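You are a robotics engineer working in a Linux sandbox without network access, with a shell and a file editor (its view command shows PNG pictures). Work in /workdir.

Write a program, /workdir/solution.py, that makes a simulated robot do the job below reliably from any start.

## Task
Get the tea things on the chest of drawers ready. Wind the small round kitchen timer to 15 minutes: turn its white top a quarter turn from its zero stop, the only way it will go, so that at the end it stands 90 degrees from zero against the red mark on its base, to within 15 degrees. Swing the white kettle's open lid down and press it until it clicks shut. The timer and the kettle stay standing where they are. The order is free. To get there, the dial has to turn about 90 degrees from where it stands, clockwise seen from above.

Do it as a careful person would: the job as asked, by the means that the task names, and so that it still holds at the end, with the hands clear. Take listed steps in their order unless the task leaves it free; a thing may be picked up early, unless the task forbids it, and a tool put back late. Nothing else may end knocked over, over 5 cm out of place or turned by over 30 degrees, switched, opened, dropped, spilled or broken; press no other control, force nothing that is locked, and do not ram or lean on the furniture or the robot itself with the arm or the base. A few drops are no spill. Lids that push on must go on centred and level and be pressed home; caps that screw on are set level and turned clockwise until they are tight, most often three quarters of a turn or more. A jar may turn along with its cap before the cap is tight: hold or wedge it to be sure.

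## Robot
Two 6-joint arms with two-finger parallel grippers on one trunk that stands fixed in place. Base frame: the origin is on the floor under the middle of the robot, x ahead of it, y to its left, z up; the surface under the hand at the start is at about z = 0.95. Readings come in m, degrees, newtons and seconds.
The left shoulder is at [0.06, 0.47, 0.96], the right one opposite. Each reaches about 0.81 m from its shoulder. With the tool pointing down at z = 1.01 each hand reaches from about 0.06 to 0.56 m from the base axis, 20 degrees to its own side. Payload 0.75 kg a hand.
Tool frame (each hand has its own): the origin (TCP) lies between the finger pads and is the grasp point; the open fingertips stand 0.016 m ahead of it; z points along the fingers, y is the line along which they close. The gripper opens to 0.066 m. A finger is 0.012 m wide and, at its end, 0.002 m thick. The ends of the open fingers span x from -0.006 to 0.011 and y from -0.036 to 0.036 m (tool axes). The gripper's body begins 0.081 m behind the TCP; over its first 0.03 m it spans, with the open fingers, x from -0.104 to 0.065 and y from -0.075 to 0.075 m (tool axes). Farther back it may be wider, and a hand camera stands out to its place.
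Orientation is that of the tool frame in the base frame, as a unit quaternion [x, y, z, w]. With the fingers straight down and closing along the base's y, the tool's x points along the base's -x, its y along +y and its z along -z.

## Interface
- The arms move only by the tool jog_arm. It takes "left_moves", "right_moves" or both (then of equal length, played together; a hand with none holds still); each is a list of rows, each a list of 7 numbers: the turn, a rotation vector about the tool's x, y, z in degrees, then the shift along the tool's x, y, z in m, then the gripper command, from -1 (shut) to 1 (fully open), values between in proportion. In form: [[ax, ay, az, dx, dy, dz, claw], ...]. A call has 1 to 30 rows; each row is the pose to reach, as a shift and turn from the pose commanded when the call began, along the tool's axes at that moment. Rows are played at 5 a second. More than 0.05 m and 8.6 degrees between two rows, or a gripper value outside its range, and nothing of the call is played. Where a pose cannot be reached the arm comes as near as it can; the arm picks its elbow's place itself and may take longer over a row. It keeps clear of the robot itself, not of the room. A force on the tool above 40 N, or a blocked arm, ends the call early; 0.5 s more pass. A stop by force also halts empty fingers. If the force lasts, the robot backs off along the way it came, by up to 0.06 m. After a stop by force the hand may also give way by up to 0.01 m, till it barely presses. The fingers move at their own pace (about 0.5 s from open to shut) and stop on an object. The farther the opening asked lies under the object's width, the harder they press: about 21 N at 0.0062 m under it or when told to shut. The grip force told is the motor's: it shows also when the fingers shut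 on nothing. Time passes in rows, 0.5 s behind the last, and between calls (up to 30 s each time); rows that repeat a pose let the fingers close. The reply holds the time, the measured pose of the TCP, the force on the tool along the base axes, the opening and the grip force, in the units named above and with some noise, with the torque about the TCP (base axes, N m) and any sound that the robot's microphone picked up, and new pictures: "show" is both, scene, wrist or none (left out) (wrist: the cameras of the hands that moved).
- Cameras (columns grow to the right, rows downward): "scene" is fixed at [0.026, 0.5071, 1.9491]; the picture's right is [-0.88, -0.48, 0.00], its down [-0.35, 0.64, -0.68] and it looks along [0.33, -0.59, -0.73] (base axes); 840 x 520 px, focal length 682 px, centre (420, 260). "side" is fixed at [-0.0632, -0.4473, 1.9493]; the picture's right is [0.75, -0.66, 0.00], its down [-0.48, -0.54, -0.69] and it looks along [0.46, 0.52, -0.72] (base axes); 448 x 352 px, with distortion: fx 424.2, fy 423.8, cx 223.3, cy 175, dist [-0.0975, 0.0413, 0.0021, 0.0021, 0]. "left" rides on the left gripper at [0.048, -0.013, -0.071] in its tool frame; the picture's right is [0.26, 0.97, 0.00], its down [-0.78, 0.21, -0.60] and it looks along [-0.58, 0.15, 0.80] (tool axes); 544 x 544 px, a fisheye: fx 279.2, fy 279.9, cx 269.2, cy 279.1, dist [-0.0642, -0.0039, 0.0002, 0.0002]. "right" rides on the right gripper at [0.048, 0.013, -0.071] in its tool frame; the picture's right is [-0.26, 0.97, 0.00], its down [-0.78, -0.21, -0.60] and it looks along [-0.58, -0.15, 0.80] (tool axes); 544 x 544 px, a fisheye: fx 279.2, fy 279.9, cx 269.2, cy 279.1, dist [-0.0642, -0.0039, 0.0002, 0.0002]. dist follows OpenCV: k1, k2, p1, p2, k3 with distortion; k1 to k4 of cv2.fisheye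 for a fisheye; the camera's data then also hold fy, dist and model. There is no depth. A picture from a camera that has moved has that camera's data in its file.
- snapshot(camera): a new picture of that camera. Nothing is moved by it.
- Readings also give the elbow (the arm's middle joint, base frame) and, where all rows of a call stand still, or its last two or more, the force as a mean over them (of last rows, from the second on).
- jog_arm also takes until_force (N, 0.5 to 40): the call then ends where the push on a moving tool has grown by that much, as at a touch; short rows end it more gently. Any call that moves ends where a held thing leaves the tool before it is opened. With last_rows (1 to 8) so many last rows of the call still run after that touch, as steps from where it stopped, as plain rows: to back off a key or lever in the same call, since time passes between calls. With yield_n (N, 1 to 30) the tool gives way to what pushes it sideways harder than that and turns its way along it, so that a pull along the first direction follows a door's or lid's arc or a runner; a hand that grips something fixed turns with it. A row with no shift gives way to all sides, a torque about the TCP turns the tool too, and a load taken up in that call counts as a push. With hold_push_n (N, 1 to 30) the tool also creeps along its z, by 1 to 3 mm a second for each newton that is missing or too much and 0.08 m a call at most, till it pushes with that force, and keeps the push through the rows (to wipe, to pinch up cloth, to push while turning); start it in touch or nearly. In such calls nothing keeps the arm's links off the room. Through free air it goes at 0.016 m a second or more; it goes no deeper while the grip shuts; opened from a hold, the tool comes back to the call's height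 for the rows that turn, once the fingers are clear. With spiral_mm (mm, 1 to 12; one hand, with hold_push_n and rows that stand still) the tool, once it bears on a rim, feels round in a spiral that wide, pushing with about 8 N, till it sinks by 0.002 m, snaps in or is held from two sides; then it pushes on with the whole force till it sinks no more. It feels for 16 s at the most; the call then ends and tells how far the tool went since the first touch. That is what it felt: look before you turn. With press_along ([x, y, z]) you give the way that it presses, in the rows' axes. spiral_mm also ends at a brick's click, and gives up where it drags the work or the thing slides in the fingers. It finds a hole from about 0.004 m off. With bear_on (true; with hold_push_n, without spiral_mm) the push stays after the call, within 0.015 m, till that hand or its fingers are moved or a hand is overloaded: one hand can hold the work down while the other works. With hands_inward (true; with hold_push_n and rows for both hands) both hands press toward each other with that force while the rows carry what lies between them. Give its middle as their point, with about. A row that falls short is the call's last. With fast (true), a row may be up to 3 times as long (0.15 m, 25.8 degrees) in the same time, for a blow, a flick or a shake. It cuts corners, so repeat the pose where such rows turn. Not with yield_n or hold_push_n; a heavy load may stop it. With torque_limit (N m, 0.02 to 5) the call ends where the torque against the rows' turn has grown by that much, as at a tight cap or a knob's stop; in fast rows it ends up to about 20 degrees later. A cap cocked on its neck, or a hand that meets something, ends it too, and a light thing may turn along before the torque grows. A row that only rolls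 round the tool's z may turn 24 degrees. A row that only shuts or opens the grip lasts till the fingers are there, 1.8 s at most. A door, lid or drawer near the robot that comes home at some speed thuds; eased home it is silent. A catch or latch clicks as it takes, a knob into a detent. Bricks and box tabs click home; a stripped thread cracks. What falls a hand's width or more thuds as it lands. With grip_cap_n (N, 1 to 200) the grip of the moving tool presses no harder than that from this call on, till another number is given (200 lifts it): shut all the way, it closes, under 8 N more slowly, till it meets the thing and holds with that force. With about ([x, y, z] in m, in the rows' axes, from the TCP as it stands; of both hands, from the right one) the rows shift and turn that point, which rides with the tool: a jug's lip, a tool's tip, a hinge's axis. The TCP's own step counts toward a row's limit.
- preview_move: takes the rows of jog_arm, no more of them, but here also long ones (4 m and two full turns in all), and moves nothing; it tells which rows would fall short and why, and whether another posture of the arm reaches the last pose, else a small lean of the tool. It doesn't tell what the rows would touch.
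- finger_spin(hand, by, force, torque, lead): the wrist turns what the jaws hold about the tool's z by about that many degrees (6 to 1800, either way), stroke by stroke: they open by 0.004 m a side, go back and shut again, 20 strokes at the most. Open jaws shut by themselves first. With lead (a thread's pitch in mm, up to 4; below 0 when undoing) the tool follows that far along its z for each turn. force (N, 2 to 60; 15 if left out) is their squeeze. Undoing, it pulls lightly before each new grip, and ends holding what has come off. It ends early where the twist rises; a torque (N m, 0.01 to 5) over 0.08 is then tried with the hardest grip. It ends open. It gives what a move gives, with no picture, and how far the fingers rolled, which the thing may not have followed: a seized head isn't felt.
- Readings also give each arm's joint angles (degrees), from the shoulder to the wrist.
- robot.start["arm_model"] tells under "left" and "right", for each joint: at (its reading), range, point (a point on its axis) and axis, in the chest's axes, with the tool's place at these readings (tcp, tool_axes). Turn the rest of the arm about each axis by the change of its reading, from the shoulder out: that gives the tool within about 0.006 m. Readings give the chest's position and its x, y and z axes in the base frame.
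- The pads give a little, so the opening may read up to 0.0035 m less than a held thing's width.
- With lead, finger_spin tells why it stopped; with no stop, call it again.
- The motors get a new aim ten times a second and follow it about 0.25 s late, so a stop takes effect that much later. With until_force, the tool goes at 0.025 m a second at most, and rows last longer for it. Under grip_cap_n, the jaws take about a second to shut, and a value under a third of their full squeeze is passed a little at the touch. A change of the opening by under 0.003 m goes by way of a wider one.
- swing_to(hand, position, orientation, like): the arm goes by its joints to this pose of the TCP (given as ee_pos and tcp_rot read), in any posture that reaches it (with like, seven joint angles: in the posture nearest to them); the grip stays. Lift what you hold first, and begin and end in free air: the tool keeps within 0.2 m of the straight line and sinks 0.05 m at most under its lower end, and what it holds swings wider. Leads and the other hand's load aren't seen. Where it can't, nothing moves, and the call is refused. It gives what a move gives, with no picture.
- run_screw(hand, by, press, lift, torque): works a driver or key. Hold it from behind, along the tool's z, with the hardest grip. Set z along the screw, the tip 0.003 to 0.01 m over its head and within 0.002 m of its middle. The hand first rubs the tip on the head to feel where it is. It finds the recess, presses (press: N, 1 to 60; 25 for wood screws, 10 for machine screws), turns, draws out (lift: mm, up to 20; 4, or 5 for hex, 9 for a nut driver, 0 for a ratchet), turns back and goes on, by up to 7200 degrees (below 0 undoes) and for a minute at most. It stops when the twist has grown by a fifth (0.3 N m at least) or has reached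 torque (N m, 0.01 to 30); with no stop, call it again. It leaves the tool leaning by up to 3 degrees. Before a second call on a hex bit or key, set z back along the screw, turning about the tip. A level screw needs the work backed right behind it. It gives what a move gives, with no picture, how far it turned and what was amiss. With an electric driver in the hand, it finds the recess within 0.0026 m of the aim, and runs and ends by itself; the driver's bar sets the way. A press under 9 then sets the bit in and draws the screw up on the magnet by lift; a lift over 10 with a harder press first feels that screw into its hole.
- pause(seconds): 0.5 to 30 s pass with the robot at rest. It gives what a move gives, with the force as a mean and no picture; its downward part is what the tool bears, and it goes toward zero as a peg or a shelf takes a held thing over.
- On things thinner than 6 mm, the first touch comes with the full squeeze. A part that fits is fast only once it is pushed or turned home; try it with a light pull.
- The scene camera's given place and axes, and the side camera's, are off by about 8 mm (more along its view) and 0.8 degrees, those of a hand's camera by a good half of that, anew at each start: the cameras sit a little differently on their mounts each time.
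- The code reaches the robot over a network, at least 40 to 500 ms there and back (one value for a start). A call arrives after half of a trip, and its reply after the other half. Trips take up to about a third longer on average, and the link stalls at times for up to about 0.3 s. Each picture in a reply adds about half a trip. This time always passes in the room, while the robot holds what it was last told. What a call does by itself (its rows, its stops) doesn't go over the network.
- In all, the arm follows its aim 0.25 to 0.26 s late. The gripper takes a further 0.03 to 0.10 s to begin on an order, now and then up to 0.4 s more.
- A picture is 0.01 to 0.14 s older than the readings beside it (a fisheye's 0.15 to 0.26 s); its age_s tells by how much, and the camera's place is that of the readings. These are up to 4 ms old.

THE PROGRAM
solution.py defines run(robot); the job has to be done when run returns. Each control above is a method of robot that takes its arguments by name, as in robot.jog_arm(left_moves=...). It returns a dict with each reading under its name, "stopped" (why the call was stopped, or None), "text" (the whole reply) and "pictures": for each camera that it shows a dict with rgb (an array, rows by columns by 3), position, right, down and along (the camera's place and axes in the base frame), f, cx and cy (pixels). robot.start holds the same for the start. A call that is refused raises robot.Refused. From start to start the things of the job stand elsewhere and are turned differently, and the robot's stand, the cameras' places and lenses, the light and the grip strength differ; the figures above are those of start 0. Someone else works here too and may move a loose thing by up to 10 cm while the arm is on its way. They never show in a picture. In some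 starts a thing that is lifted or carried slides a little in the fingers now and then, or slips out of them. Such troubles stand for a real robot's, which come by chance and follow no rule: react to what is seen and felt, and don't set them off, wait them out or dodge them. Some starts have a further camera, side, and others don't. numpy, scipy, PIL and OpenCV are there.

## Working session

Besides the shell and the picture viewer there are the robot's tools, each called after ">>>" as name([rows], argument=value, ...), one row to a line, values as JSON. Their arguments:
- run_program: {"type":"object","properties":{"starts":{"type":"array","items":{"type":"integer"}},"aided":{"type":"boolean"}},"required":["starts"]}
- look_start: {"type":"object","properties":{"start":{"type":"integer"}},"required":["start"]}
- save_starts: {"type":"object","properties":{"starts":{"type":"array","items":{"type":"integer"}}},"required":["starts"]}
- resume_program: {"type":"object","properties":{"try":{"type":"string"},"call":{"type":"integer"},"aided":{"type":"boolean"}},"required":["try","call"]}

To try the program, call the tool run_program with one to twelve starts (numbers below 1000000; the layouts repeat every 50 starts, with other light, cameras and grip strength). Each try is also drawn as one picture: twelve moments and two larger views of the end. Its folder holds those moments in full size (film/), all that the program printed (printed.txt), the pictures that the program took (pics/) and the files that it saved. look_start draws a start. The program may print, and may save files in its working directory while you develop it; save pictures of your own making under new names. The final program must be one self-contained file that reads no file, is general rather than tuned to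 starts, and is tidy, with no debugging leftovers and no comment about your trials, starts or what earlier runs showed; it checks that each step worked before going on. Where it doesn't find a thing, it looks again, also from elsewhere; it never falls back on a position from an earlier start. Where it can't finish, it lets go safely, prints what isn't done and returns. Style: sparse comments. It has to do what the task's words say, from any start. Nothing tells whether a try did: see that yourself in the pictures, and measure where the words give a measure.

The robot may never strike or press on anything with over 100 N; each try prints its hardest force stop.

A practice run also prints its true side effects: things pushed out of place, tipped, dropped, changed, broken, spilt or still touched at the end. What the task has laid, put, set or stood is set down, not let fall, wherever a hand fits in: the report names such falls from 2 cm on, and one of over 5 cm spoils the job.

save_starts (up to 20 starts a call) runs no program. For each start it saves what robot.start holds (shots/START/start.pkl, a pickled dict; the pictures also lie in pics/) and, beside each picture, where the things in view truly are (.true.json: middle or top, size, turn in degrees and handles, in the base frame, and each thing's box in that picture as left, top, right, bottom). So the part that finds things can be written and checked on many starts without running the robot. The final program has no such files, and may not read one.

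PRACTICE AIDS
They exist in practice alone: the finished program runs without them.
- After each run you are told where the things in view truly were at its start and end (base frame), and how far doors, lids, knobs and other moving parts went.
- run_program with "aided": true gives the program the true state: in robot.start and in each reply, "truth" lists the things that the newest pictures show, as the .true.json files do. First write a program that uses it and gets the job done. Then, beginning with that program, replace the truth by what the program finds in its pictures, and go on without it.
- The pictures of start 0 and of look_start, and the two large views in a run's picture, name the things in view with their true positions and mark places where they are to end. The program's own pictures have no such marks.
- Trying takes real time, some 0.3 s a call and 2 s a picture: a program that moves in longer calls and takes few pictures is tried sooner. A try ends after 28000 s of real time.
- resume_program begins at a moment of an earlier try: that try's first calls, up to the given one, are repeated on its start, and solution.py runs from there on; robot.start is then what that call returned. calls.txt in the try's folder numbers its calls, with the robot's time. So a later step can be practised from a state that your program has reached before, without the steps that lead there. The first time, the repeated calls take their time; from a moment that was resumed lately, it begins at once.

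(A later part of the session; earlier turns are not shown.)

>>> run_program(starts=[1000,1008,3010,1007,2035,1009,1022,2038,1017,1016,1005,1018])

```text
start 1000: the program ran to its end; ended at 94 s after 60 calls; force stops 0; side effects: none; picture: runs/021_start1000/film.png
truly, at the start (base frame, m): dial middle [0.299, 0.093, 0.998], turned to 0.0 degrees (shut 0.0, open 355.0); kettle lid middle [0.551, -0.113, 1.206], turned to 81.8 degrees (shut 0.0, open 82.0); sponge middle [0.355, -0.416, 0.966]; wood cleaner bottle trigger middle [0.565, -0.473, 1.175], turned to -0.0 degrees (shut 0.0, open 20.0); wood cleaner bottle middle [0.565, -0.51, 1.085], turned -90.0 degrees; kitchen timer middle [0.299, 0.093, 0.967], turned -55.0 degrees; kettle switch middle [0.453, -0.115, 0.972], turned to 0.0 degrees (shut 0.0, open 14.0)
truly, at the end (base frame, m): dial middle [0.299, 0.092, 0.998], turned to 90.8 degrees (shut 0.0, open 355.0); kettle lid middle [0.551, -0.063, 1.149], turned to -0.0 degrees (shut 0.0, open 82.0); sponge middle [0.355, -0.416, 0.966]; wood cleaner bottle trigger middle [0.565, -0.473, 1.175], turned to -0.0 degrees (shut 0.0, open 20.0); wood cleaner bottle middle [0.565, -0.51, 1.085], turned -90.0 degrees; kettle switch middle [0.453, -0.115, 0.972], turned to 0.0 degrees (shut 0.0, open 14.0); kitchen timer middle [0.299, 0.092, 0.967], turned -55.0 degrees
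truly, parts that move: dial turns from 0 (shut) to 355 (open) degrees: 0 at the start, 0 to 92.6 on the way, 90.8 at the end; kettle lid turns from 0 (shut) to 82 (open) degrees: 81.8 at the start, -0 to 81.8 on the way, -0 at the end; wood cleaner bottle trigger turns from 0 (shut) to 20 (open) degrees: -0 at the start, -0 to -0 on the way, -0 at the end; kettle switch turns from 0 (shut) to 14 (open) degrees: 0 at the start, 0 to 0 on the way, 0 at the end; top chest drawer slides from 0 (shut) to 343 (open) mm: 0 at the start, 0 to 0 on the way, 0 at the end
Kettle lid: shut with a click
Timer: wound to 92 degrees

start 1008: the program ran to its end; ended at 136 s after 84 calls; force stops 0; side effects: none; picture: runs/021_start1008/film.png
truly, at the start (base frame, m): dial middle [0.34, -0.005, 0.998], turned to 0.0 degrees (shut 0.0, open 355.0); kettle lid middle [0.551, -0.113, 1.206], turned to 81.8 degrees (shut 0.0, open 82.0); sponge middle [0.355, -0.328, 0.966]; wood cleaner bottle trigger middle [0.565, -0.473, 1.175], turned to -0.0 degrees (shut 0.0, open 20.0); wood cleaner bottle middle [0.565, -0.51, 1.085], turned -90.0 degrees; kettle switch middle [0.453, -0.115, 0.972], turned to 0.0 degrees (shut 0.0, open 14.0)
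truly, at the end (base frame, m): dial middle [0.341, -0.004, 0.998], turned to 92.5 degrees (shut 0.0, open 355.0); kettle lid middle [0.551, -0.063, 1.149], turned to -0.0 degrees (shut 0.0, open 82.0); sponge middle [0.355, -0.328, 0.966]; wood cleaner bottle trigger middle [0.565, -0.473, 1.175], turned to -0.0 degrees (shut 0.0, open 20.0); wood cleaner bottle middle [0.565, -0.51, 1.085], turned -90.0 degrees; kettle switch middle [0.453, -0.115, 0.972], turned to 0.0 degrees (shut 0.0, open 14.0)
truly, parts that move: dial turns from 0 (shut) to 355 (open) degrees: 0 at the start, 0 to 94.6 on the way, 92.5 at the end; kettle lid turns from 0 (shut) to 82 (open) degrees: 81.8 at the start, -0 to 81.8 on the way, -0 at the end; wood cleaner bottle trigger turns from 0 (shut) to 20 (open) degrees: -0 at the start, -0 to -0 on the way, -0 at the end; kettle switch turns from 0 (shut) to 14 (open) degrees: 0 at the start, 0 to 0 on the way, 0 at the end; top chest drawer slides from 0 (shut) to 343 (open) mm: 0 at the start, 0 to 0 on the way, 0 at the end
Kettle lid: shut with a click
Timer: wound to 93 degrees

start 3010: the program ran to its end; ended at 122 s after 73 calls; force stops 0; side effects: none; picture: runs/021_start3010/film.png
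truly, at the start (base frame, m): dial middle [0.397, -0.017, 0.998], turned to 0.0 degrees (shut 0.0, open 355.0); kettle lid middle [0.551, -0.113, 1.206], turned to 81.8 degrees (shut 0.0, open 82.0); sponge middle [0.355, -0.398, 0.966]; wood cleaner bottle trigger middle [0.565, -0.473, 1.175], turned to -0.0 degrees (shut 0.0, open 20.0); wood cleaner bottle middle [0.565, -0.51, 1.085], turned -90.0 degrees; kettle switch middle [0.453, -0.115, 0.972], turned to 0.0 degrees (shut 0.0, open 14.0)
truly, at the end (base frame, m): dial middle [0.396, -0.016, 0.998], turned to 91.0 degrees (shut 0.0, open 355.0); kettle lid middle [0.551, -0.063, 1.149], turned to -0.0 degrees (shut 0.0, open 82.0); sponge middle [0.355, -0.398, 0.966]; wood cleaner bottle trigger middle [0.565, -0.473, 1.175], turned to -0.0 degrees (shut 0.0, open 20.0); wood cleaner bottle middle [0.565, -0.51, 1.085], turned -90.0 degrees; kettle switch middle [0.453, -0.115, 0.972], turned to 0.0 degrees (shut 0.0, open 14.0)
truly, parts that move: dial turns from 0 (shut) to 355 (open) degrees: 0 at the start, 0 to 93 on the way, 91 at the end; kettle lid turns from 0 (shut) to 82 (open) degrees: 81.8 at the start, -0 to 81.8 on the way, -0 at the end; wood cleaner bottle trigger turns from 0 (shut) to 20 (open) degrees: -0 at the start, -0 to -0 on the way, -0 at the end; kettle switch turns from 0 (shut) to 14 (open) degrees: 0 at the start, 0 to 0 on the way, 0 at the end; top chest drawer slides from 0 (shut) to 343 (open) mm: 0 at the start, 0 to 0 on the way, 0 at the end; second chest drawer slides from 0 (shut) to 343 (open) mm: 0 at the start, 0 to 0 on the way, 0 at the end
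Kettle lid: shut with a click
Timer: wound to 92 degrees

start 1007: the program ran to its end; ended at 116 s after 72 calls; force stops 0; side effects: none; picture: runs/021_start1007/film.png
truly, at the start (base frame, m): dial middle [0.433, -0.032, 0.998], turned to 0.0 degrees (shut 0.0, open 355.0); kettle lid middle [0.601, -0.113, 1.206], turned to 81.8 degrees (shut 0.0, open 82.0); sponge middle [0.438, -0.5, 0.966]; wood cleaner bottle trigger middle [0.615, -0.473, 1.175], turned to -0.0 degrees (shut 0.0, open 20.0); wood cleaner bottle middle [0.615, -0.51, 1.085], turned -90.0 degrees; kettle switch middle [0.503, -0.115, 0.972], turned to 0.0 degrees (shut 0.0, open 14.0)
truly, at the end (base frame, m): dial middle [0.434, -0.032, 0.998], turned to 89.2 degrees (shut 0.0, open 355.0); kettle lid middle [0.601, -0.063, 1.149], turned to -0.0 degrees (shut 0.0, open 82.0); sponge middle [0.438, -0.5, 0.966]; wood cleaner bottle trigger middle [0.615, -0.473, 1.175], turned to -0.0 degrees (shut 0.0, open 20.0); wood cleaner bottle middle [0.615, -0.51, 1.085], turned -90.0 degrees; kettle switch middle [0.503, -0.115, 0.972], turned to 0.0 degrees (shut 0.0, open 14.0)
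truly, parts that move: dial turns from 0 (shut) to 355 (open) degrees: 0 at the start, 0 to 91 on the way, 89.2 at the end; kettle lid turns from 0 (shut) to 82 (open) degrees: 81.8 at the start, -0 to 81.8 on the way, -0 at the end; wood cleaner bottle trigger turns from 0 (shut) to 20 (open) degrees: -0 at the start, -0 to -0 on the way, -0 at the end; kettle switch turns from 0 (shut) to 14 (open) degrees: 0 at the start, 0 to 0 on the way, 0 at the end; top chest drawer slides from 0 (shut) to 343 (open) mm: 0 at the start, 0 to 0 on the way, 0 at the end; second chest drawer slides from 0 (shut) to 343 (open) mm: 0 at the start, 0 to 0 on the way, 0 at the end
Kettle lid: shut with a click
Timer: wound to 90 degrees

start 2035: the program ran to its end; ended at 88 s after 57 calls; force stops 0; side effects: none; picture: runs/021_start2035/film.png
truly, at the start (base frame, m): dial middle [0.401, 0.053, 0.998], turned to 0.0 degrees (shut 0.0, open 355.0); kettle lid middle [0.551, -0.063, 1.206], turned to 81.8 degrees (shut 0.0, open 82.0); sponge middle [0.432, -0.45, 0.966]; wood cleaner bottle trigger middle [0.565, -0.423, 1.175], turned to -0.0 degrees (shut 0.0, open 20.0); wood cleaner bottle middle [0.565, -0.46, 1.085], turned -90.0 degrees
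truly, at the end (base frame, m): dial middle [0.4, 0.053, 0.998], turned to 93.8 degrees (shut 0.0, open 355.0); kettle lid middle [0.551, -0.013, 1.149], turned to -0.0 degrees (shut 0.0, open 82.0); sponge middle [0.432, -0.45, 0.966]; wood cleaner bottle trigger middle [0.565, -0.423, 1.175], turned to -0.0 degrees (shut 0.0, open 20.0); wood cleaner bottle middle [0.565, -0.46, 1.085], turned -90.0 degrees
truly, parts that move: dial turns from 0 (shut) to 355 (open) degrees: 0 at the start, 0 to 95.3 on the way, 93.8 at the end; kettle lid turns from 0 (shut) to 82 (open) degrees: 81.8 at the start, -0 to 81.8 on the way, -0 at the end; wood cleaner bottle trigger turns from 0 (shut) to 20 (open) degrees: -0 at the start, -0 to -0 on the way, -0 at the end; kettle switch turns from 0 (shut) to 14 (open) degrees: 0 at the start, 0 to 0 on the way, 0 at the end; top chest drawer slides from 0 (shut) to 343 (open) mm: 0 at the start, 0 to 0 on the way, 0 at the end
Kettle lid: shut with a click
Timer: wound to 95 degrees

start 1009: the program ran to its end; ended at 136 s after 71 calls; force stops 0; side effects: none; picture: runs/021_start1009/film.png
truly, at the start (base frame, m): dial middle [0.399, 0.058, 0.998], turned to 0.0 degrees (shut 0.0, open 355.0); kettle lid middle [0.551, -0.063, 1.206], turned to 81.8 degrees (shut 0.0, open 82.0); sponge middle [0.355, -0.343, 0.966]; wood cleaner bottle trigger middle [0.565, -0.423, 1.175], turned to -0.0 degrees (shut 0.0, open 20.0); wood cleaner bottle middle [0.565, -0.46, 1.085], turned -90.0 degrees
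truly, at the end (base frame, m): dial middle [0.397, 0.059, 0.998], turned to 93.8 degrees (shut 0.0, open 355.0); kettle lid middle [0.551, -0.013, 1.149], turned to -0.0 degrees (shut 0.0, open 82.0); sponge middle [0.355, -0.343, 0.966]; wood cleaner bottle trigger middle [0.565, -0.423, 1.175], turned to -0.0 degrees (shut 0.0, open 20.0); wood cleaner bottle middle [0.565, -0.46, 1.085], turned -90.0 degrees
truly, parts that move: dial turns from 0 (shut) to 355 (open) degrees: 0 at the start, 0 to 95.8 on the way, 93.8 at the end; kettle lid turns from 0 (shut) to 82 (open) degrees: 81.8 at the start, -0 to 81.8 on the way, -0 at the end; wood cleaner bottle trigger turns from 0 (shut) to 20 (open) degrees: -0 at the start, -0 to -0 on the way, -0 at the end; kettle switch turns from 0 (shut) to 14 (open) degrees: 0 at the start, 0 to 0 on the way, 0 at the end; top chest drawer slides from 0 (shut) to 343 (open) mm: 0 at the start, 0 to 0 on the way, 0 at the end
Kettle lid: shut with a click
Timer: wound to 94 degrees

start 1022: the program ran to its end; ended at 104 s after 61 calls; force stops 0; side effects: none; picture: runs/021_start1022/film.png
truly, at the start (base frame, m): dial middle [0.383, -0.083, 0.998], turned to 0.0 degrees (shut 0.0, open 355.0); kettle lid middle [0.551, -0.113, 1.206], turned to 81.8 degrees (shut 0.0, open 82.0); sponge middle [0.355, -0.534, 0.966]; wood cleaner bottle trigger middle [0.565, -0.473, 1.175], turned to -0.0 degrees (shut 0.0, open 20.0); wood cleaner bottle middle [0.565, -0.51, 1.085], turned -90.0 degrees; kettle switch middle [0.453, -0.115, 0.972], turned to 0.0 degrees (shut 0.0, open 14.0); kitchen timer middle [0.383, -0.083, 0.967], turned -140.0 degrees
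truly, at the end (base frame, m): dial middle [0.383, -0.083, 0.998], turned to 91.2 degrees (shut 0.0, open 355.0); kettle lid middle [0.551, -0.063, 1.149], turned to -0.0 degrees (shut 0.0, open 82.0); sponge middle [0.355, -0.534, 0.966]; wood cleaner bottle trigger middle [0.565, -0.473, 1.175], turned to -0.0 degrees (shut 0.0, open 20.0); wood cleaner bottle middle [0.565, -0.51, 1.085], turned -90.0 degrees; kettle switch middle [0.453, -0.115, 0.972], turned to 0.0 degrees (shut 0.0, open 14.0); kitchen timer middle [0.383, -0.083, 0.967], turned -140.0 degrees
truly, parts that move: dial turns from 0 (shut) to 355 (open) degrees: 0 at the start, 0 to 92.9 on the way, 91.2 at the end; kettle lid turns from 0 (shut) to 82 (open) degrees: 81.8 at the start, -0 to 81.8 on the way, -0 at the end; wood cleaner bottle trigger turns from 0 (shut) to 20 (open) degrees: -0 at the start, -0 to -0 on the way, -0 at the end; kettle switch turns from 0 (shut) to 14 (open) degrees: 0 at the start, 0 to 0 on the way, 0 at the end; top chest drawer slides from 0 (shut) to 343 (open) mm: 0 at the start, 0 to 0 on the way, 0 at the end; second chest drawer slides from 0 (shut) to 343 (open) mm: 0 at the start, 0 to 0 on the way, 0 at the end
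Kettle lid: shut with a click
Timer: wound to 92 degrees

start 2038: the program ran to its end; ended at 168 s after 93 calls; force stops 0; side effects: none; picture: runs/021_start2038/film.png
truly, at the start (base frame, m): dial middle [0.461, 0.101, 0.998], turned to 0.0 degrees (shut 0.0, open 355.0); kettle lid middle [0.601, -0.113, 1.206], turned to 81.8 degrees (shut 0.0, open 82.0); sponge middle [0.405, -0.314, 0.966]; wood cleaner bottle trigger middle [0.615, -0.473, 1.175], turned to -0.0 degrees (shut 0.0, open 20.0); wood cleaner bottle middle [0.615, -0.51, 1.085], turned -90.0 degrees; kitchen timer middle [0.461, 0.101, 0.967], turned 25.0 degrees; kettle switch middle [0.503, -0.115, 0.972], turned to 0.0 degrees (shut 0.0, open 14.0)
truly, at the end (base frame, m): dial middle [0.461, 0.101, 0.998], turned to 87.7 degrees (shut 0.0, open 355.0); kettle lid middle [0.601, -0.063, 1.149], turned to -0.0 degrees (shut 0.0, open 82.0); sponge middle [0.405, -0.314, 0.966]; wood cleaner bottle trigger middle [0.615, -0.473, 1.175], turned to -0.0 degrees (shut 0.0, open 20.0); wood cleaner bottle middle [0.615, -0.51, 1.085], turned -90.0 degrees; kitchen timer middle [0.461, 0.101, 0.967], turned 25.0 degrees; kettle switch middle [0.503, -0.115, 0.972], turned to 0.0 degrees (shut 0.0, open 14.0)
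truly, parts that move: dial turns from 0 (shut) to 355 (open) degrees: 0 at the start, 0 to 91.7 on the way, 87.7 at the end; kettle lid turns from 0 (shut) to 82 (open) degrees: 81.8 at the start, -0 to 81.8 on the way, -0 at the end; wood cleaner bottle trigger turns from 0 (shut) to 20 (open) degrees: -0 at the start, -0 to -0 on the way, -0 at the end; kettle switch turns from 0 (shut) to 14 (open) degrees: 0 at the start, 0 to 0 on the way, 0 at the end; top chest drawer slides from 0 (shut) to 343 (open) mm: 0 at the start, 0 to 0 on the way, 0 at the end
Kettle lid: shut with a click
Timer: wound to 89 degrees

start 1017: the program ran to its end; ended at 95 s after 65 calls; force stops 0; side effects: none; picture: runs/021_start1017/film.png
truly, at the start (base frame, m): dial middle [0.339, 0.007, 0.998], turned to 0.0 degrees (shut 0.0, open 355.0); kettle lid middle [0.551, -0.063, 1.206], turned to 81.8 degrees (shut 0.0, open 82.0); sponge middle [0.355, -0.309, 0.966]; wood cleaner bottle trigger middle [0.565, -0.423, 1.175], turned to -0.0 degrees (shut 0.0, open 20.0); wood cleaner bottle middle [0.565, -0.46, 1.085], turned -90.0 degrees
truly, at the end (base frame, m): dial middle [0.338, 0.007, 0.998], turned to 87.4 degrees (shut 0.0, open 355.0); kettle lid middle [0.551, -0.013, 1.149], turned to -0.0 degrees (shut 0.0, open 82.0); sponge middle [0.355, -0.309, 0.966]; wood cleaner bottle trigger middle [0.565, -0.423, 1.175], turned to -0.0 degrees (shut 0.0, open 20.0); wood cleaner bottle middle [0.565, -0.46, 1.085], turned -90.0 degrees
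truly, parts that move: dial turns from 0 (shut) to 355 (open) degrees: 0 at the start, 0 to 89.2 on the way, 87.4 at the end; kettle lid turns from 0 (shut) to 82 (open) degrees: 81.8 at the start, -0 to 81.8 on the way, -0 at the end; wood cleaner bottle trigger turns from 0 (shut) to 20 (open) degrees: -0 at the start, -0 to -0 on the way, -0 at the end; kettle switch turns from 0 (shut) to 14 (open) degrees: 0 at the start, 0 to 0 on the way, 0 at the end; top chest drawer slides from 0 (shut) to 343 (open) mm: 0 at the start, 0 to 0 on the way, 0 at the end; second chest drawer slides from 0 (shut) to 343 (open) mm: 0 at the start, 0 to 0 on the way, 0 at the end
Kettle lid: shut with a click
Timer: wound to 88 degrees

start 1016: the program ran to its end; ended at 162 s after 102 calls; force stops 0; side effects: none; picture: runs/021_start1016/film.png
truly, at the start (base frame, m): dial middle [0.37, -0.036, 0.998], turned to 0.0 degrees (shut 0.0, open 355.0); kettle lid middle [0.551, -0.113, 1.206], turned to 81.8 degrees (shut 0.0, open 82.0); sponge middle [0.355, -0.425, 0.966]; wood cleaner bottle trigger middle [0.565, -0.473, 1.175], turned to -0.0 degrees (shut 0.0, open 20.0); wood cleaner bottle middle [0.565, -0.51, 1.085], turned -90.0 degrees; kettle switch middle [0.453, -0.115, 0.972], turned to 0.0 degrees (shut 0.0, open 14.0)
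truly, at the end (base frame, m): dial middle [0.37, -0.036, 0.998], turned to 90.8 degrees (shut 0.0, open 355.0); kettle lid middle [0.551, -0.063, 1.149], turned to -0.0 degrees (shut 0.0, open 82.0); sponge middle [0.355, -0.425, 0.966]; wood cleaner bottle trigger middle [0.565, -0.473, 1.175], turned to -0.0 degrees (shut 0.0, open 20.0); wood cleaner bottle middle [0.565, -0.51, 1.085], turned -90.0 degrees; kettle switch middle [0.453, -0.115, 0.972], turned to 0.0 degrees (shut 0.0, open 14.0)
truly, parts that move: dial turns from 0 (shut) to 355 (open) degrees: 0 at the start, 0 to 94.2 on the way, 90.8 at the end; kettle lid turns from 0 (shut) to 82 (open) degrees: 81.8 at the start, -0 to 81.8 on the way, -0 at the end; wood cleaner bottle trigger turns from 0 (shut) to 20 (open) degrees: -0 at the start, -0 to -0 on the way, -0 at the end; kettle switch turns from 0 (shut) to 14 (open) degrees: 0 at the start, 0 to 0 on the way, 0 at the end; top chest drawer slides from 0 (shut) to 343 (open) mm: 0 at the start, 0 to 0 on the way, 0 at the end; second chest drawer slides from 0 (shut) to 343 (open) mm: 0 at the start, 0 to 0 on the way, 0 at the end
Kettle lid: shut with a click
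Timer: wound to 92 degrees

start 1005: the program ran to its end; ended at 104 s after 62 calls; force stops 0; side effects: none; picture: runs/021_start1005/film.png
truly, at the start (base frame, m): dial middle [0.389, 0.118, 0.998], turned to 0.0 degrees (shut 0.0, open 355.0); kettle lid middle [0.551, -0.013, 1.206], turned to 81.8 degrees (shut 0.0, open 82.0); sponge middle [0.403, -0.4, 0.966]; wood cleaner bottle trigger middle [0.565, -0.373, 1.175], turned to -0.0 degrees (shut 0.0, open 20.0); wood cleaner bottle middle [0.565, -0.41, 1.085], turned -90.0 degrees; kitchen timer middle [0.389, 0.118, 0.967], turned -18.0 degrees
truly, at the end (base frame, m): dial middle [0.39, 0.118, 0.998], turned to 90.1 degrees (shut 0.0, open 355.0); kettle lid middle [0.551, 0.037, 1.149], turned to -0.0 degrees (shut 0.0, open 82.0); sponge middle [0.403, -0.4, 0.966]; wood cleaner bottle trigger middle [0.565, -0.373, 1.175], turned to -0.0 degrees (shut 0.0, open 20.0); wood cleaner bottle middle [0.565, -0.41, 1.085], turned -90.0 degrees; kitchen timer middle [0.39, 0.118, 0.967], turned -18.0 degrees
truly, parts that move: dial turns from 0 (shut) to 355 (open) degrees: 0 at the start, 0 to 92.4 on the way, 90.1 at the end; kettle lid turns from 0 (shut) to 82 (open) degrees: 81.8 at the start, -0 to 81.8 on the way, -0 at the end; wood cleaner bottle trigger turns from 0 (shut) to 20 (open) degrees: -0 at the start, -0 to -0 on the way, -0 at the end; kettle switch turns from 0 (shut) to 14 (open) degrees: 0 at the start, 0 to 0 on the way, 0 at the end; top chest drawer slides from 0 (shut) to 343 (open) mm: 0 at the start, 0 to 0 on the way, 0 at the end
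Kettle lid: shut with a click
Timer: wound to 90 degrees

start 1018: the program ran to its end; ended at 109 s after 66 calls; force stops 0; side effects: none; picture: runs/021_start1018/film.png
truly, at the start (base frame, m): dial middle [0.403, -0.152, 0.998], turned to 0.0 degrees (shut 0.0, open 355.0); kettle lid middle [0.551, -0.013, 1.206], turned to 81.8 degrees (shut 0.0, open 82.0); sponge middle [0.355, -0.46, 0.966]; wood cleaner bottle trigger middle [0.565, -0.373, 1.175], turned to -0.0 degrees (shut 0.0, open 20.0); wood cleaner bottle middle [0.565, -0.41, 1.085], turned -90.0 degrees; kitchen timer middle [0.403, -0.152, 0.967], turned 133.0 degrees
truly, at the end (base frame, m): dial middle [0.404, -0.151, 0.998], turned to 91.7 degrees (shut 0.0, open 355.0); kettle lid middle [0.551, 0.037, 1.149], turned to -0.0 degrees (shut 0.0, open 82.0); sponge middle [0.355, -0.46, 0.966]; wood cleaner bottle trigger middle [0.565, -0.373, 1.175], turned to -0.0 degrees (shut 0.0, open 20.0); wood cleaner bottle middle [0.565, -0.41, 1.085], turned -90.0 degrees; kitchen timer middle [0.404, -0.151, 0.967], turned 134.0 degrees
truly, parts that move: dial turns from 0 (shut) to 355 (open) degrees: 0 at the start, 0 to 93.8 on the way, 91.7 at the end; kettle lid turns from 0 (shut) to 82 (open) degrees: 81.8 at the start, -0 to 81.8 on the way, -0 at the end; wood cleaner bottle trigger turns from 0 (shut) to 20 (open) degrees: -0 at the start, -0 to -0 on the way, -0 at the end; kettle switch turns from 0 (shut) to 14 (open) degrees: 0 at the start, 0 to 0 on the way, 0 at the end; top chest drawer slides from 0 (shut) to 343 (open) mm: 0 at the start, 0 to 0 on the way, 0 at the end; second chest drawer slides from 0 (shut) to 343 (open) mm: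 0 at the start, 0 to 0 on the way, 0 at the end
Kettle lid: shut with a click
Timer: wound to 92 degrees
```

```bash
cd /workdir/runs; head -5 021_start2038/calls.txt | cut -c1-200; for s in 2038 1016; do echo $s; ls 021_start$s/pics/*.png | xargs -n1 basename | sed 's/.png//' | tr '\n' ' '; echo; grep -v jog_arm 021_start$s/calls.txt | cut -c1-40 | tr -s ' ' | tr '\n' ';'; echo; done
```

```text
1 0.2 s snapshot
2 1.9 s swing_to
3 4.1 s jog_arm
4 7.7 s jog_arm
5 8.0 s snapshot
2038
000_left 000_right 000_scene 000_side 001_scene 006_right 008_right 026_scene 027_scene 032_scene 033_side 034_left 036_left 039_left 044_left 052_scene 053_right 055_right 057_right 062_right 070_scene 071_side 072_left 074_left 077_left 080_left 083_left 086_left 102_scene 103_right 105_right 107_right 112_right 
1 0.2 s snapshot;2 1.9 s swing_to;5 8.0 s snapshot;7 10.4 s snapshot;20 40.2 s snapshot;21 41.0 s snapshot;22 42.7 s swing_to;25 48.7 s snapshot;26 49.5 s snapshot;27 50.4 s snapshot;29 52.8 s snapshot;31 54.9 s snapshot;35 60.2 s snapshot;38 67.7 s swing_to;41 75.0 s snapshot;42 75.8 s snapshot;44 77.9 s snapshot;46 80.0 s snapshot;50 86.7 s snapshot;53 95.7 s swing_to;56 101.7 s snapshot;57 102.5 s snapshot;58 103.3 s snapshot;60 105.5 s snapshot;62 107.6 s snapshot;65 112.6 s snapshot;67 115.1 s snapshot;70 119.2 s snapshot;79 140.7 s swing_to;82 147.8 s snapshot;83 148.7 s snapshot;85 150.8 s snapshot;87 153.1 s snapshot;91 159.7 s snapshot;
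1016
000_left 000_right 000_scene 000_side 001_scene 006_right 008_right 025_scene 026_scene 031_scene 032_right 034_right 036_right 041_right 049_scene 050_left 052_left 054_left 059_left 067_scene 068_side 069_right 071_right 073_right 078_right 081_right 095_right 110_scene 111_left 113_left 115_left 120_left 
1 0.1 s snapshot;2 1.6 s swing_to;5 7.6 s snapshot;7 9.8 s snapshot;20 37.3 s snapshot;21 38.1 s snapshot;22 39.7 s swing_to;25 45.7 s snapshot;26 46.3 s snapshot;28 48.1 s snapshot;30 49.9 s snapshot;34 54.7 s snapshot;37 61.7 s swing_to;40 67.7 s snapshot;41 68.4 s snapshot;43 70.2 s snapshot;45 72.0 s snapshot;49 77.8 s snapshot;52 85.6 s swing_to;55 91.2 s snapshot;56 91.9 s snapshot;57 92.3 s snapshot;59 94.1 s snapshot;61 95.9 s snapshot;65 102.2 s snapshot;67 104.2 s snapshot;79 117.7 s snapshot;88 139.1 s swing_to;91 145.0 s snapshot;92 145.7 s snapshot;94 147.5 s snapshot;96 149.3 s snapshot;100 155.4 s snapshot;
```

View /workdir/runs/021_start1016/film.png

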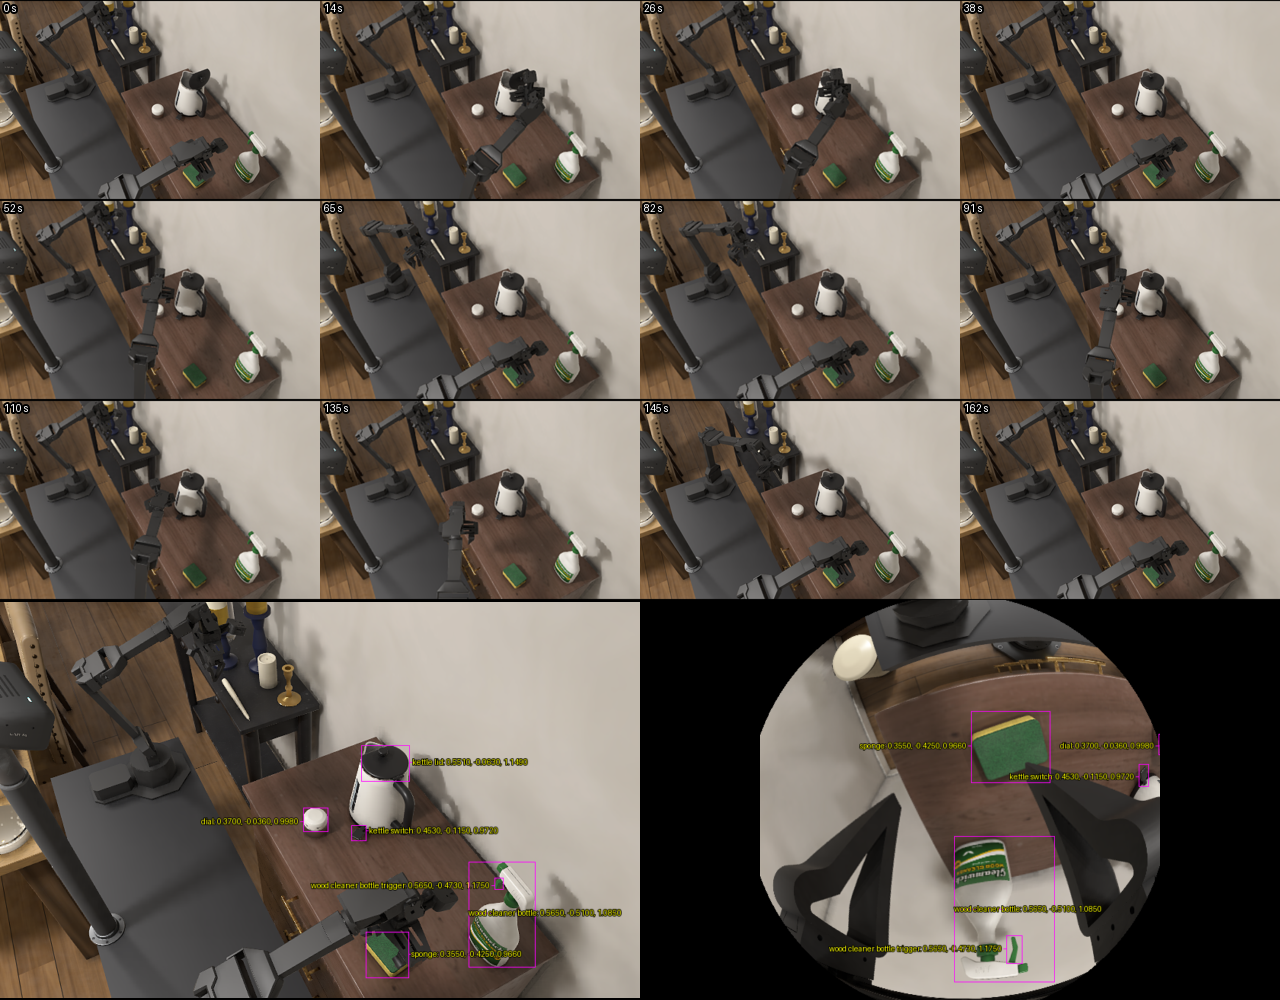

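>>> run_program(starts=[40,41,42,43,44,45,46,47,48,49])

```text
start 40: the program ran to its end; ended at 114 s after 62 calls; force stops 0; side effects: none; picture: runs/022_start40/film.png
truly, at the start (base frame, m): dial middle [0.401, -0.149, 0.998], turned to 0.0 degrees (shut 0.0, open 355.0); kettle lid middle [0.551, -0.063, 1.206], turned to 81.8 degrees (shut 0.0, open 82.0); sponge middle [0.355, -0.497, 0.966]; wood cleaner bottle trigger middle [0.565, -0.423, 1.175], turned to -0.0 degrees (shut 0.0, open 20.0); wood cleaner bottle middle [0.565, -0.46, 1.085], turned -90.0 degrees; kitchen timer middle [0.401, -0.149, 0.967], turned -152.0 degrees
truly, at the end (base frame, m): dial middle [0.4, -0.15, 0.998], turned to 90.1 degrees (shut 0.0, open 355.0); kettle lid middle [0.551, -0.013, 1.149], turned to -0.0 degrees (shut 0.0, open 82.0); sponge middle [0.355, -0.497, 0.966]; wood cleaner bottle trigger middle [0.565, -0.423, 1.175], turned to -0.0 degrees (shut 0.0, open 20.0); wood cleaner bottle middle [0.565, -0.46, 1.085], turned -90.0 degrees; kitchen timer middle [0.4, -0.15, 0.967], turned -152.0 degrees
truly, parts that move: dial turns from 0 (shut) to 355 (open) degrees: 0 at the start, 0 to 92.4 on the way, 90.1 at the end; kettle lid turns from 0 (shut) to 82 (open) degrees: 81.8 at the start, -0 to 81.8 on the way, -0 at the end; wood cleaner bottle trigger turns from 0 (shut) to 20 (open) degrees: -0 at the start, -0 to -0 on the way, -0 at the end; kettle switch turns from 0 (shut) to 14 (open) degrees: 0 at the start, 0 to 0 on the way, 0 at the end; top chest drawer slides from 0 (shut) to 343 (open) mm: 0 at the start, 0 to 0 on the way, 0 at the end; second chest drawer slides from 0 (shut) to 343 (open) mm: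 0 at the start, 0 to 0 on the way, 0 at the end
Kettle lid: shut with a click
Timer: wound to 91 degrees

start 41: the program ran to its end; ended at 101 s after 64 calls; force stops 0; side effects: none; picture: runs/022_start41/film.png
truly, at the start (base frame, m): dial middle [0.463, 0.126, 0.998], turned to 0.0 degrees (shut 0.0, open 355.0); kettle lid middle [0.551, -0.063, 1.206], turned to 81.8 degrees (shut 0.0, open 82.0); sponge middle [0.355, -0.389, 0.966]; wood cleaner bottle trigger middle [0.565, -0.423, 1.175], turned to -0.0 degrees (shut 0.0, open 20.0); wood cleaner bottle middle [0.565, -0.46, 1.085], turned -90.0 degrees; kitchen timer middle [0.463, 0.126, 0.967], turned -3.0 degrees
truly, at the end (base frame, m): dial middle [0.464, 0.125, 0.998], turned to 89.6 degrees (shut 0.0, open 355.0); kettle lid middle [0.551, -0.013, 1.149], turned to -0.0 degrees (shut 0.0, open 82.0); sponge middle [0.355, -0.389, 0.966]; wood cleaner bottle trigger middle [0.565, -0.423, 1.175], turned to -0.0 degrees (shut 0.0, open 20.0); wood cleaner bottle middle [0.565, -0.46, 1.085], turned -90.0 degrees; kitchen timer middle [0.464, 0.125, 0.967], turned -4.0 degrees
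truly, parts that move: dial turns from 0 (shut) to 355 (open) degrees: 0 at the start, 0 to 93 on the way, 89.6 at the end; kettle lid turns from 0 (shut) to 82 (open) degrees: 81.8 at the start, -0 to 81.8 on the way, -0 at the end; wood cleaner bottle trigger turns from 0 (shut) to 20 (open) degrees: -0 at the start, -0 to -0 on the way, -0 at the end; kettle switch turns from 0 (shut) to 14 (open) degrees: 0 at the start, 0 to 0 on the way, 0 at the end; top chest drawer slides from 0 (shut) to 343 (open) mm: 0 at the start, 0 to 0 on the way, 0 at the end
Kettle lid: shut with a click
Timer: wound to 90 degrees

start 42: the program ran to its end; ended at 101 s after 60 calls; force stops 0; side effects: none; picture: runs/022_start42/film.png
truly, at the start (base frame, m): dial middle [0.302, 0.139, 0.998], turned to 0.0 degrees (shut 0.0, open 355.0); kettle lid middle [0.551, -0.063, 1.206], turned to 81.8 degrees (shut 0.0, open 82.0); sponge middle [0.355, -0.382, 0.966]; wood cleaner bottle trigger middle [0.565, -0.423, 1.175], turned to -0.0 degrees (shut 0.0, open 20.0); wood cleaner bottle middle [0.565, -0.46, 1.085], turned -90.0 degrees; kitchen timer middle [0.302, 0.139, 0.967], turned -31.0 degrees
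truly, at the end (base frame, m): dial middle [0.302, 0.138, 0.998], turned to 90.8 degrees (shut 0.0, open 355.0); kettle lid middle [0.551, -0.013, 1.149], turned to -0.0 degrees (shut 0.0, open 82.0); sponge middle [0.355, -0.382, 0.966]; wood cleaner bottle trigger middle [0.565, -0.423, 1.175], turned to -0.0 degrees (shut 0.0, open 20.0); wood cleaner bottle middle [0.565, -0.46, 1.085], turned -90.0 degrees; kitchen timer middle [0.302, 0.138, 0.967], turned -31.0 degrees
truly, parts that move: dial turns from 0 (shut) to 355 (open) degrees: 0 at the start, 0 to 92.7 on the way, 90.8 at the end; kettle lid turns from 0 (shut) to 82 (open) degrees: 81.8 at the start, -0 to 81.8 on the way, -0 at the end; wood cleaner bottle trigger turns from 0 (shut) to 20 (open) degrees: -0 at the start, -0 to -0 on the way, -0 at the end; kettle switch turns from 0 (shut) to 14 (open) degrees: 0 at the start, 0 to 0 on the way, 0 at the end; top chest drawer slides from 0 (shut) to 343 (open) mm: 0 at the start, 0 to 0 on the way, 0 at the end
Kettle lid: shut with a click
Timer: wound to 91 degrees

start 43: the program ran to its end; ended at 107 s after 65 calls; force stops 0; side effects: none; picture: runs/022_start43/film.png
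truly, at the start (base frame, m): dial middle [0.299, 0.138, 0.998], turned to 0.0 degrees (shut 0.0, open 355.0); kettle lid middle [0.551, -0.113, 1.206], turned to 81.8 degrees (shut 0.0, open 82.0); sponge middle [0.355, -0.376, 0.966]; wood cleaner bottle trigger middle [0.565, -0.473, 1.175], turned to -0.0 degrees (shut 0.0, open 20.0); wood cleaner bottle middle [0.565, -0.51, 1.085], turned -90.0 degrees; kitchen timer middle [0.299, 0.138, 0.967], turned 128.0 degrees; kettle switch middle [0.453, -0.115, 0.972], turned to 0.0 degrees (shut 0.0, open 14.0)
truly, at the end (base frame, m): dial middle [0.299, 0.138, 0.998], turned to 91.0 degrees (shut 0.0, open 355.0); kettle lid middle [0.551, -0.063, 1.149], turned to -0.0 degrees (shut 0.0, open 82.0); sponge middle [0.355, -0.376, 0.966]; wood cleaner bottle trigger middle [0.565, -0.473, 1.175], turned to -0.0 degrees (shut 0.0, open 20.0); wood cleaner bottle middle [0.565, -0.51, 1.085], turned -90.0 degrees; kitchen timer middle [0.299, 0.138, 0.967], turned 128.0 degrees; kettle switch middle [0.453, -0.115, 0.972], turned to 0.0 degrees (shut 0.0, open 14.0); top chest drawer middle [0.413, -0.2, 0.81], slid to 0.0 (shut 0.0, open 0.343)
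truly, parts that move: dial turns from 0 (shut) to 355 (open) degrees: 0 at the start, 0 to 92.6 on the way, 91 at the end; kettle lid turns from 0 (shut) to 82 (open) degrees: 81.8 at the start, -0 to 81.8 on the way, -0 at the end; wood cleaner bottle trigger turns from 0 (shut) to 20 (open) degrees: -0 at the start, -0 to -0 on the way, -0 at the end; kettle switch turns from 0 (shut) to 14 (open) degrees: 0 at the start, 0 to 0 on the way, 0 at the end; top chest drawer slides from 0 (shut) to 343 (open) mm: 0 at the start, 0 to 0 on the way, 0 at the end
Kettle lid: shut with a click
Timer: wound to 91 degrees

start 44: the program ran to its end; ended at 110 s after 68 calls; force stops 0; side effects: none; picture: runs/022_start44/film.png
truly, at the start (base frame, m): dial middle [0.393, 0.107, 0.998], turned to 0.0 degrees (shut 0.0, open 355.0); kettle lid middle [0.551, -0.063, 1.206], turned to 81.8 degrees (shut 0.0, open 82.0); sponge middle [0.355, -0.37, 0.966]; wood cleaner bottle trigger middle [0.565, -0.423, 1.175], turned to -0.0 degrees (shut 0.0, open 20.0); wood cleaner bottle middle [0.565, -0.46, 1.085], turned -90.0 degrees; kitchen timer middle [0.393, 0.107, 0.967], turned -7.0 degrees
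truly, at the end (base frame, m): dial middle [0.393, 0.106, 0.998], turned to 90.3 degrees (shut 0.0, open 355.0); kettle lid middle [0.551, -0.013, 1.149], turned to -0.0 degrees (shut 0.0, open 82.0); sponge middle [0.355, -0.37, 0.966]; wood cleaner bottle trigger middle [0.565, -0.423, 1.175], turned to -0.0 degrees (shut 0.0, open 20.0); wood cleaner bottle middle [0.565, -0.46, 1.085], turned -90.0 degrees; kitchen timer middle [0.393, 0.106, 0.967], turned -7.0 degrees
truly, parts that move: dial turns from 0 (shut) to 355 (open) degrees: 0 at the start, 0 to 92.4 on the way, 90.3 at the end; kettle lid turns from 0 (shut) to 82 (open) degrees: 81.8 at the start, -0 to 81.8 on the way, -0 at the end; wood cleaner bottle trigger turns from 0 (shut) to 20 (open) degrees: -0 at the start, -0 to -0 on the way, -0 at the end; kettle switch turns from 0 (shut) to 14 (open) degrees: 0 at the start, 0 to 0 on the way, 0 at the end; top chest drawer slides from 0 (shut) to 343 (open) mm: 0 at the start, 0 to 0 on the way, 0 at the end
Kettle lid: shut with a click
Timer: wound to 91 degrees

start 45: the program ran to its end; ended at 94 s after 60 calls; force stops 0; side effects: none; picture: runs/022_start45/film.png
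truly, at the start (base frame, m): dial middle [0.404, -0.056, 0.998], turned to 0.0 degrees (shut 0.0, open 355.0); kettle lid middle [0.551, -0.063, 1.206], turned to 81.8 degrees (shut 0.0, open 82.0); sponge middle [0.355, -0.384, 0.966]; wood cleaner bottle trigger middle [0.565, -0.423, 1.175], turned to -0.0 degrees (shut 0.0, open 20.0); wood cleaner bottle middle [0.565, -0.46, 1.085], turned -90.0 degrees
truly, at the end (base frame, m): dial middle [0.404, -0.057, 0.998], turned to 91.1 degrees (shut 0.0, open 355.0); kettle lid middle [0.551, -0.013, 1.149], turned to -0.0 degrees (shut 0.0, open 82.0); sponge middle [0.355, -0.384, 0.966]; wood cleaner bottle trigger middle [0.565, -0.423, 1.175], turned to -0.0 degrees (shut 0.0, open 20.0); wood cleaner bottle middle [0.565, -0.46, 1.085], turned -90.0 degrees
truly, parts that move: dial turns from 0 (shut) to 355 (open) degrees: 0 at the start, 0 to 92.5 on the way, 91.1 at the end; kettle lid turns from 0 (shut) to 82 (open) degrees: 81.8 at the start, -0 to 81.8 on the way, -0 at the end; wood cleaner bottle trigger turns from 0 (shut) to 20 (open) degrees: -0 at the start, -0 to -0 on the way, -0 at the end; kettle switch turns from 0 (shut) to 14 (open) degrees: 0 at the start, 0 to 0 on the way, -0 at the end; top chest drawer slides from 0 (shut) to 343 (open) mm: 0 at the start, 0 to 0 on the way, 0 at the end; second chest drawer slides from 0 (shut) to 343 (open) mm: 0 at the start, 0 to 0 on the way, 0 at the end
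Kettle lid: shut with a click
Timer: wound to 92 degrees

start 46: the program ran to its end; ended at 115 s after 63 calls; force stops 0; side effects: none; picture: runs/022_start46/film.png
truly, at the start (base frame, m): dial middle [0.343, -0.174, 0.998], turned to 0.0 degrees (shut 0.0, open 355.0); kettle lid middle [0.551, -0.063, 1.206], turned to 81.8 degrees (shut 0.0, open 82.0); sponge middle [0.355, -0.507, 0.966]; wood cleaner bottle trigger middle [0.565, -0.423, 1.175], turned to -0.0 degrees (shut 0.0, open 20.0); wood cleaner bottle middle [0.565, -0.46, 1.085], turned -90.0 degrees; kitchen timer middle [0.343, -0.174, 0.967], turned 151.0 degrees
truly, at the end (base frame, m): dial middle [0.344, -0.174, 0.998], turned to 91.5 degrees (shut 0.0, open 355.0); kettle lid middle [0.551, -0.013, 1.149], turned to -0.0 degrees (shut 0.0, open 82.0); sponge middle [0.355, -0.507, 0.966]; wood cleaner bottle trigger middle [0.565, -0.423, 1.175], turned to -0.0 degrees (shut 0.0, open 20.0); wood cleaner bottle middle [0.565, -0.46, 1.085], turned -90.0 degrees; kitchen timer middle [0.344, -0.174, 0.967], turned 151.0 degrees
truly, parts that move: dial turns from 0 (shut) to 355 (open) degrees: 0 at the start, 0 to 93.5 on the way, 91.5 at the end; kettle lid turns from 0 (shut) to 82 (open) degrees: 81.8 at the start, -0 to 81.8 on the way, -0 at the end; wood cleaner bottle trigger turns from 0 (shut) to 20 (open) degrees: -0 at the start, -0 to -0 on the way, -0 at the end; kettle switch turns from 0 (shut) to 14 (open) degrees: 0 at the start, 0 to 0 on the way, 0 at the end; top chest drawer slides from 0 (shut) to 343 (open) mm: 0 at the start, 0 to 0 on the way, 0 at the end; second chest drawer slides from 0 (shut) to 343 (open) mm: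 0 at the start, 0 to 0 on the way, 0 at the end
Kettle lid: shut with a click
Timer: wound to 92 degrees

start 47: the program ran to its end; ended at 112 s after 74 calls; force stops 0; side effects: none; picture: runs/022_start47/film.png
truly, at the start (base frame, m): dial middle [0.298, 0.05, 0.998], turned to 0.0 degrees (shut 0.0, open 355.0); kettle lid middle [0.551, -0.063, 1.206], turned to 81.8 degrees (shut 0.0, open 82.0); sponge middle [0.355, -0.342, 0.966]; wood cleaner bottle trigger middle [0.565, -0.423, 1.175], turned to -0.0 degrees (shut 0.0, open 20.0); wood cleaner bottle middle [0.565, -0.46, 1.085], turned -90.0 degrees
truly, at the end (base frame, m): dial middle [0.298, 0.05, 0.998], turned to 90.4 degrees (shut 0.0, open 355.0); kettle lid middle [0.551, -0.013, 1.149], turned to -0.0 degrees (shut 0.0, open 82.0); sponge middle [0.355, -0.342, 0.966]; wood cleaner bottle trigger middle [0.565, -0.423, 1.175], turned to -0.0 degrees (shut 0.0, open 20.0); wood cleaner bottle middle [0.565, -0.46, 1.085], turned -90.0 degrees
truly, parts that move: dial turns from 0 (shut) to 355 (open) degrees: 0 at the start, 0 to 92.5 on the way, 90.4 at the end; kettle lid turns from 0 (shut) to 82 (open) degrees: 81.8 at the start, -0 to 81.8 on the way, -0 at the end; wood cleaner bottle trigger turns from 0 (shut) to 20 (open) degrees: -0 at the start, -0 to -0 on the way, -0 at the end; kettle switch turns from 0 (shut) to 14 (open) degrees: 0 at the start, 0 to 0 on the way, 0 at the end; top chest drawer slides from 0 (shut) to 343 (open) mm: 0 at the start, 0 to 0 on the way, 0 at the end
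Kettle lid: shut with a click
Timer: wound to 92 degrees

start 48: the program ran to its end; ended at 102 s after 64 calls; force stops 0; side effects: none; picture: runs/022_start48/film.png
truly, at the start (base frame, m): dial middle [0.311, 0.045, 0.998], turned to 0.0 degrees (shut 0.0, open 355.0); kettle lid middle [0.551, 0.137, 1.206], turned to 81.8 degrees (shut 0.0, open 82.0); sponge middle [0.355, -0.299, 0.966]; wood cleaner bottle middle [0.565, -0.26, 1.085], turned -90.0 degrees; wood cleaner bottle trigger middle [0.565, -0.223, 1.175], turned to -0.0 degrees (shut 0.0, open 20.0); kettle switch middle [0.453, 0.135, 0.972], turned to 0.0 degrees (shut 0.0, open 14.0); kettle middle [0.55, 0.159, 1.048], turned -90.0 degrees
truly, at the end (base frame, m): dial middle [0.312, 0.044, 0.998], turned to 91.2 degrees (shut 0.0, open 355.0); kettle lid middle [0.551, 0.187, 1.149], turned to -0.0 degrees (shut 0.0, open 82.0); sponge middle [0.355, -0.299, 0.966]; wood cleaner bottle middle [0.565, -0.26, 1.085], turned -90.0 degrees; wood cleaner bottle trigger middle [0.565, -0.223, 1.175], turned to -0.0 degrees (shut 0.0, open 20.0); kettle switch middle [0.453, 0.135, 0.972], turned to 0.0 degrees (shut 0.0, open 14.0); kettle middle [0.55, 0.159, 1.048], turned -90.0 degrees
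truly, parts that move: dial turns from 0 (shut) to 355 (open) degrees: 0 at the start, 0 to 92.8 on the way, 91.2 at the end; kettle lid turns from 0 (shut) to 82 (open) degrees: 81.8 at the start, -0 to 81.8 on the way, -0 at the end; wood cleaner bottle trigger turns from 0 (shut) to 20 (open) degrees: -0 at the start, -0 to -0 on the way, -0 at the end; kettle switch turns from 0 (shut) to 14 (open) degrees: 0 at the start, 0 to 0 on the way, 0 at the end; top chest drawer slides from 0 (shut) to 343 (open) mm: 0 at the start, 0 to 0 on the way, 0 at the end; second chest drawer slides from 0 (shut) to 343 (open) mm: 0 at the start, 0 to 0 on the way, 0 at the end
Kettle lid: shut with a click
Timer: wound to 92 degrees

start 49: the program ran to its end; ended at 114 s after 63 calls; force stops 0; side effects: none; picture: runs/022_start49/film.png
truly, at the start (base frame, m): dial middle [0.409, 0.05, 0.998], turned to 0.0 degrees (shut 0.0, open 355.0); kettle lid middle [0.551, -0.063, 1.206], turned to 81.8 degrees (shut 0.0, open 82.0); sponge middle [0.311, -0.45, 0.966]; wood cleaner bottle trigger middle [0.565, -0.423, 1.175], turned to -0.0 degrees (shut 0.0, open 20.0); wood cleaner bottle middle [0.565, -0.46, 1.085], turned -90.0 degrees
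truly, at the end (base frame, m): dial middle [0.408, 0.05, 0.998], turned to 93.2 degrees (shut 0.0, open 355.0); kettle lid middle [0.551, -0.013, 1.149], turned to -0.0 degrees (shut 0.0, open 82.0); sponge middle [0.311, -0.45, 0.966]; wood cleaner bottle trigger middle [0.565, -0.423, 1.175], turned to -0.0 degrees (shut 0.0, open 20.0); wood cleaner bottle middle [0.565, -0.46, 1.085], turned -90.0 degrees
truly, parts that move: dial turns from 0 (shut) to 355 (open) degrees: 0 at the start, 0 to 95.1 on the way, 93.2 at the end; kettle lid turns from 0 (shut) to 82 (open) degrees: 81.8 at the start, -0 to 81.8 on the way, -0 at the end; wood cleaner bottle trigger turns from 0 (shut) to 20 (open) degrees: -0 at the start, -0 to -0 on the way, -0 at the end; kettle switch turns from 0 (shut) to 14 (open) degrees: 0 at the start, 0 to 0 on the way, 0 at the end; top chest drawer slides from 0 (shut) to 343 (open) mm: 0 at the start, 0 to 0 on the way, 0 at the end; second chest drawer slides from 0 (shut) to 343 (open) mm: 0 at the start, 0 to 0 on the way, 0 at the end
Kettle lid: shut with a click
Timer: wound to 93 degrees
```

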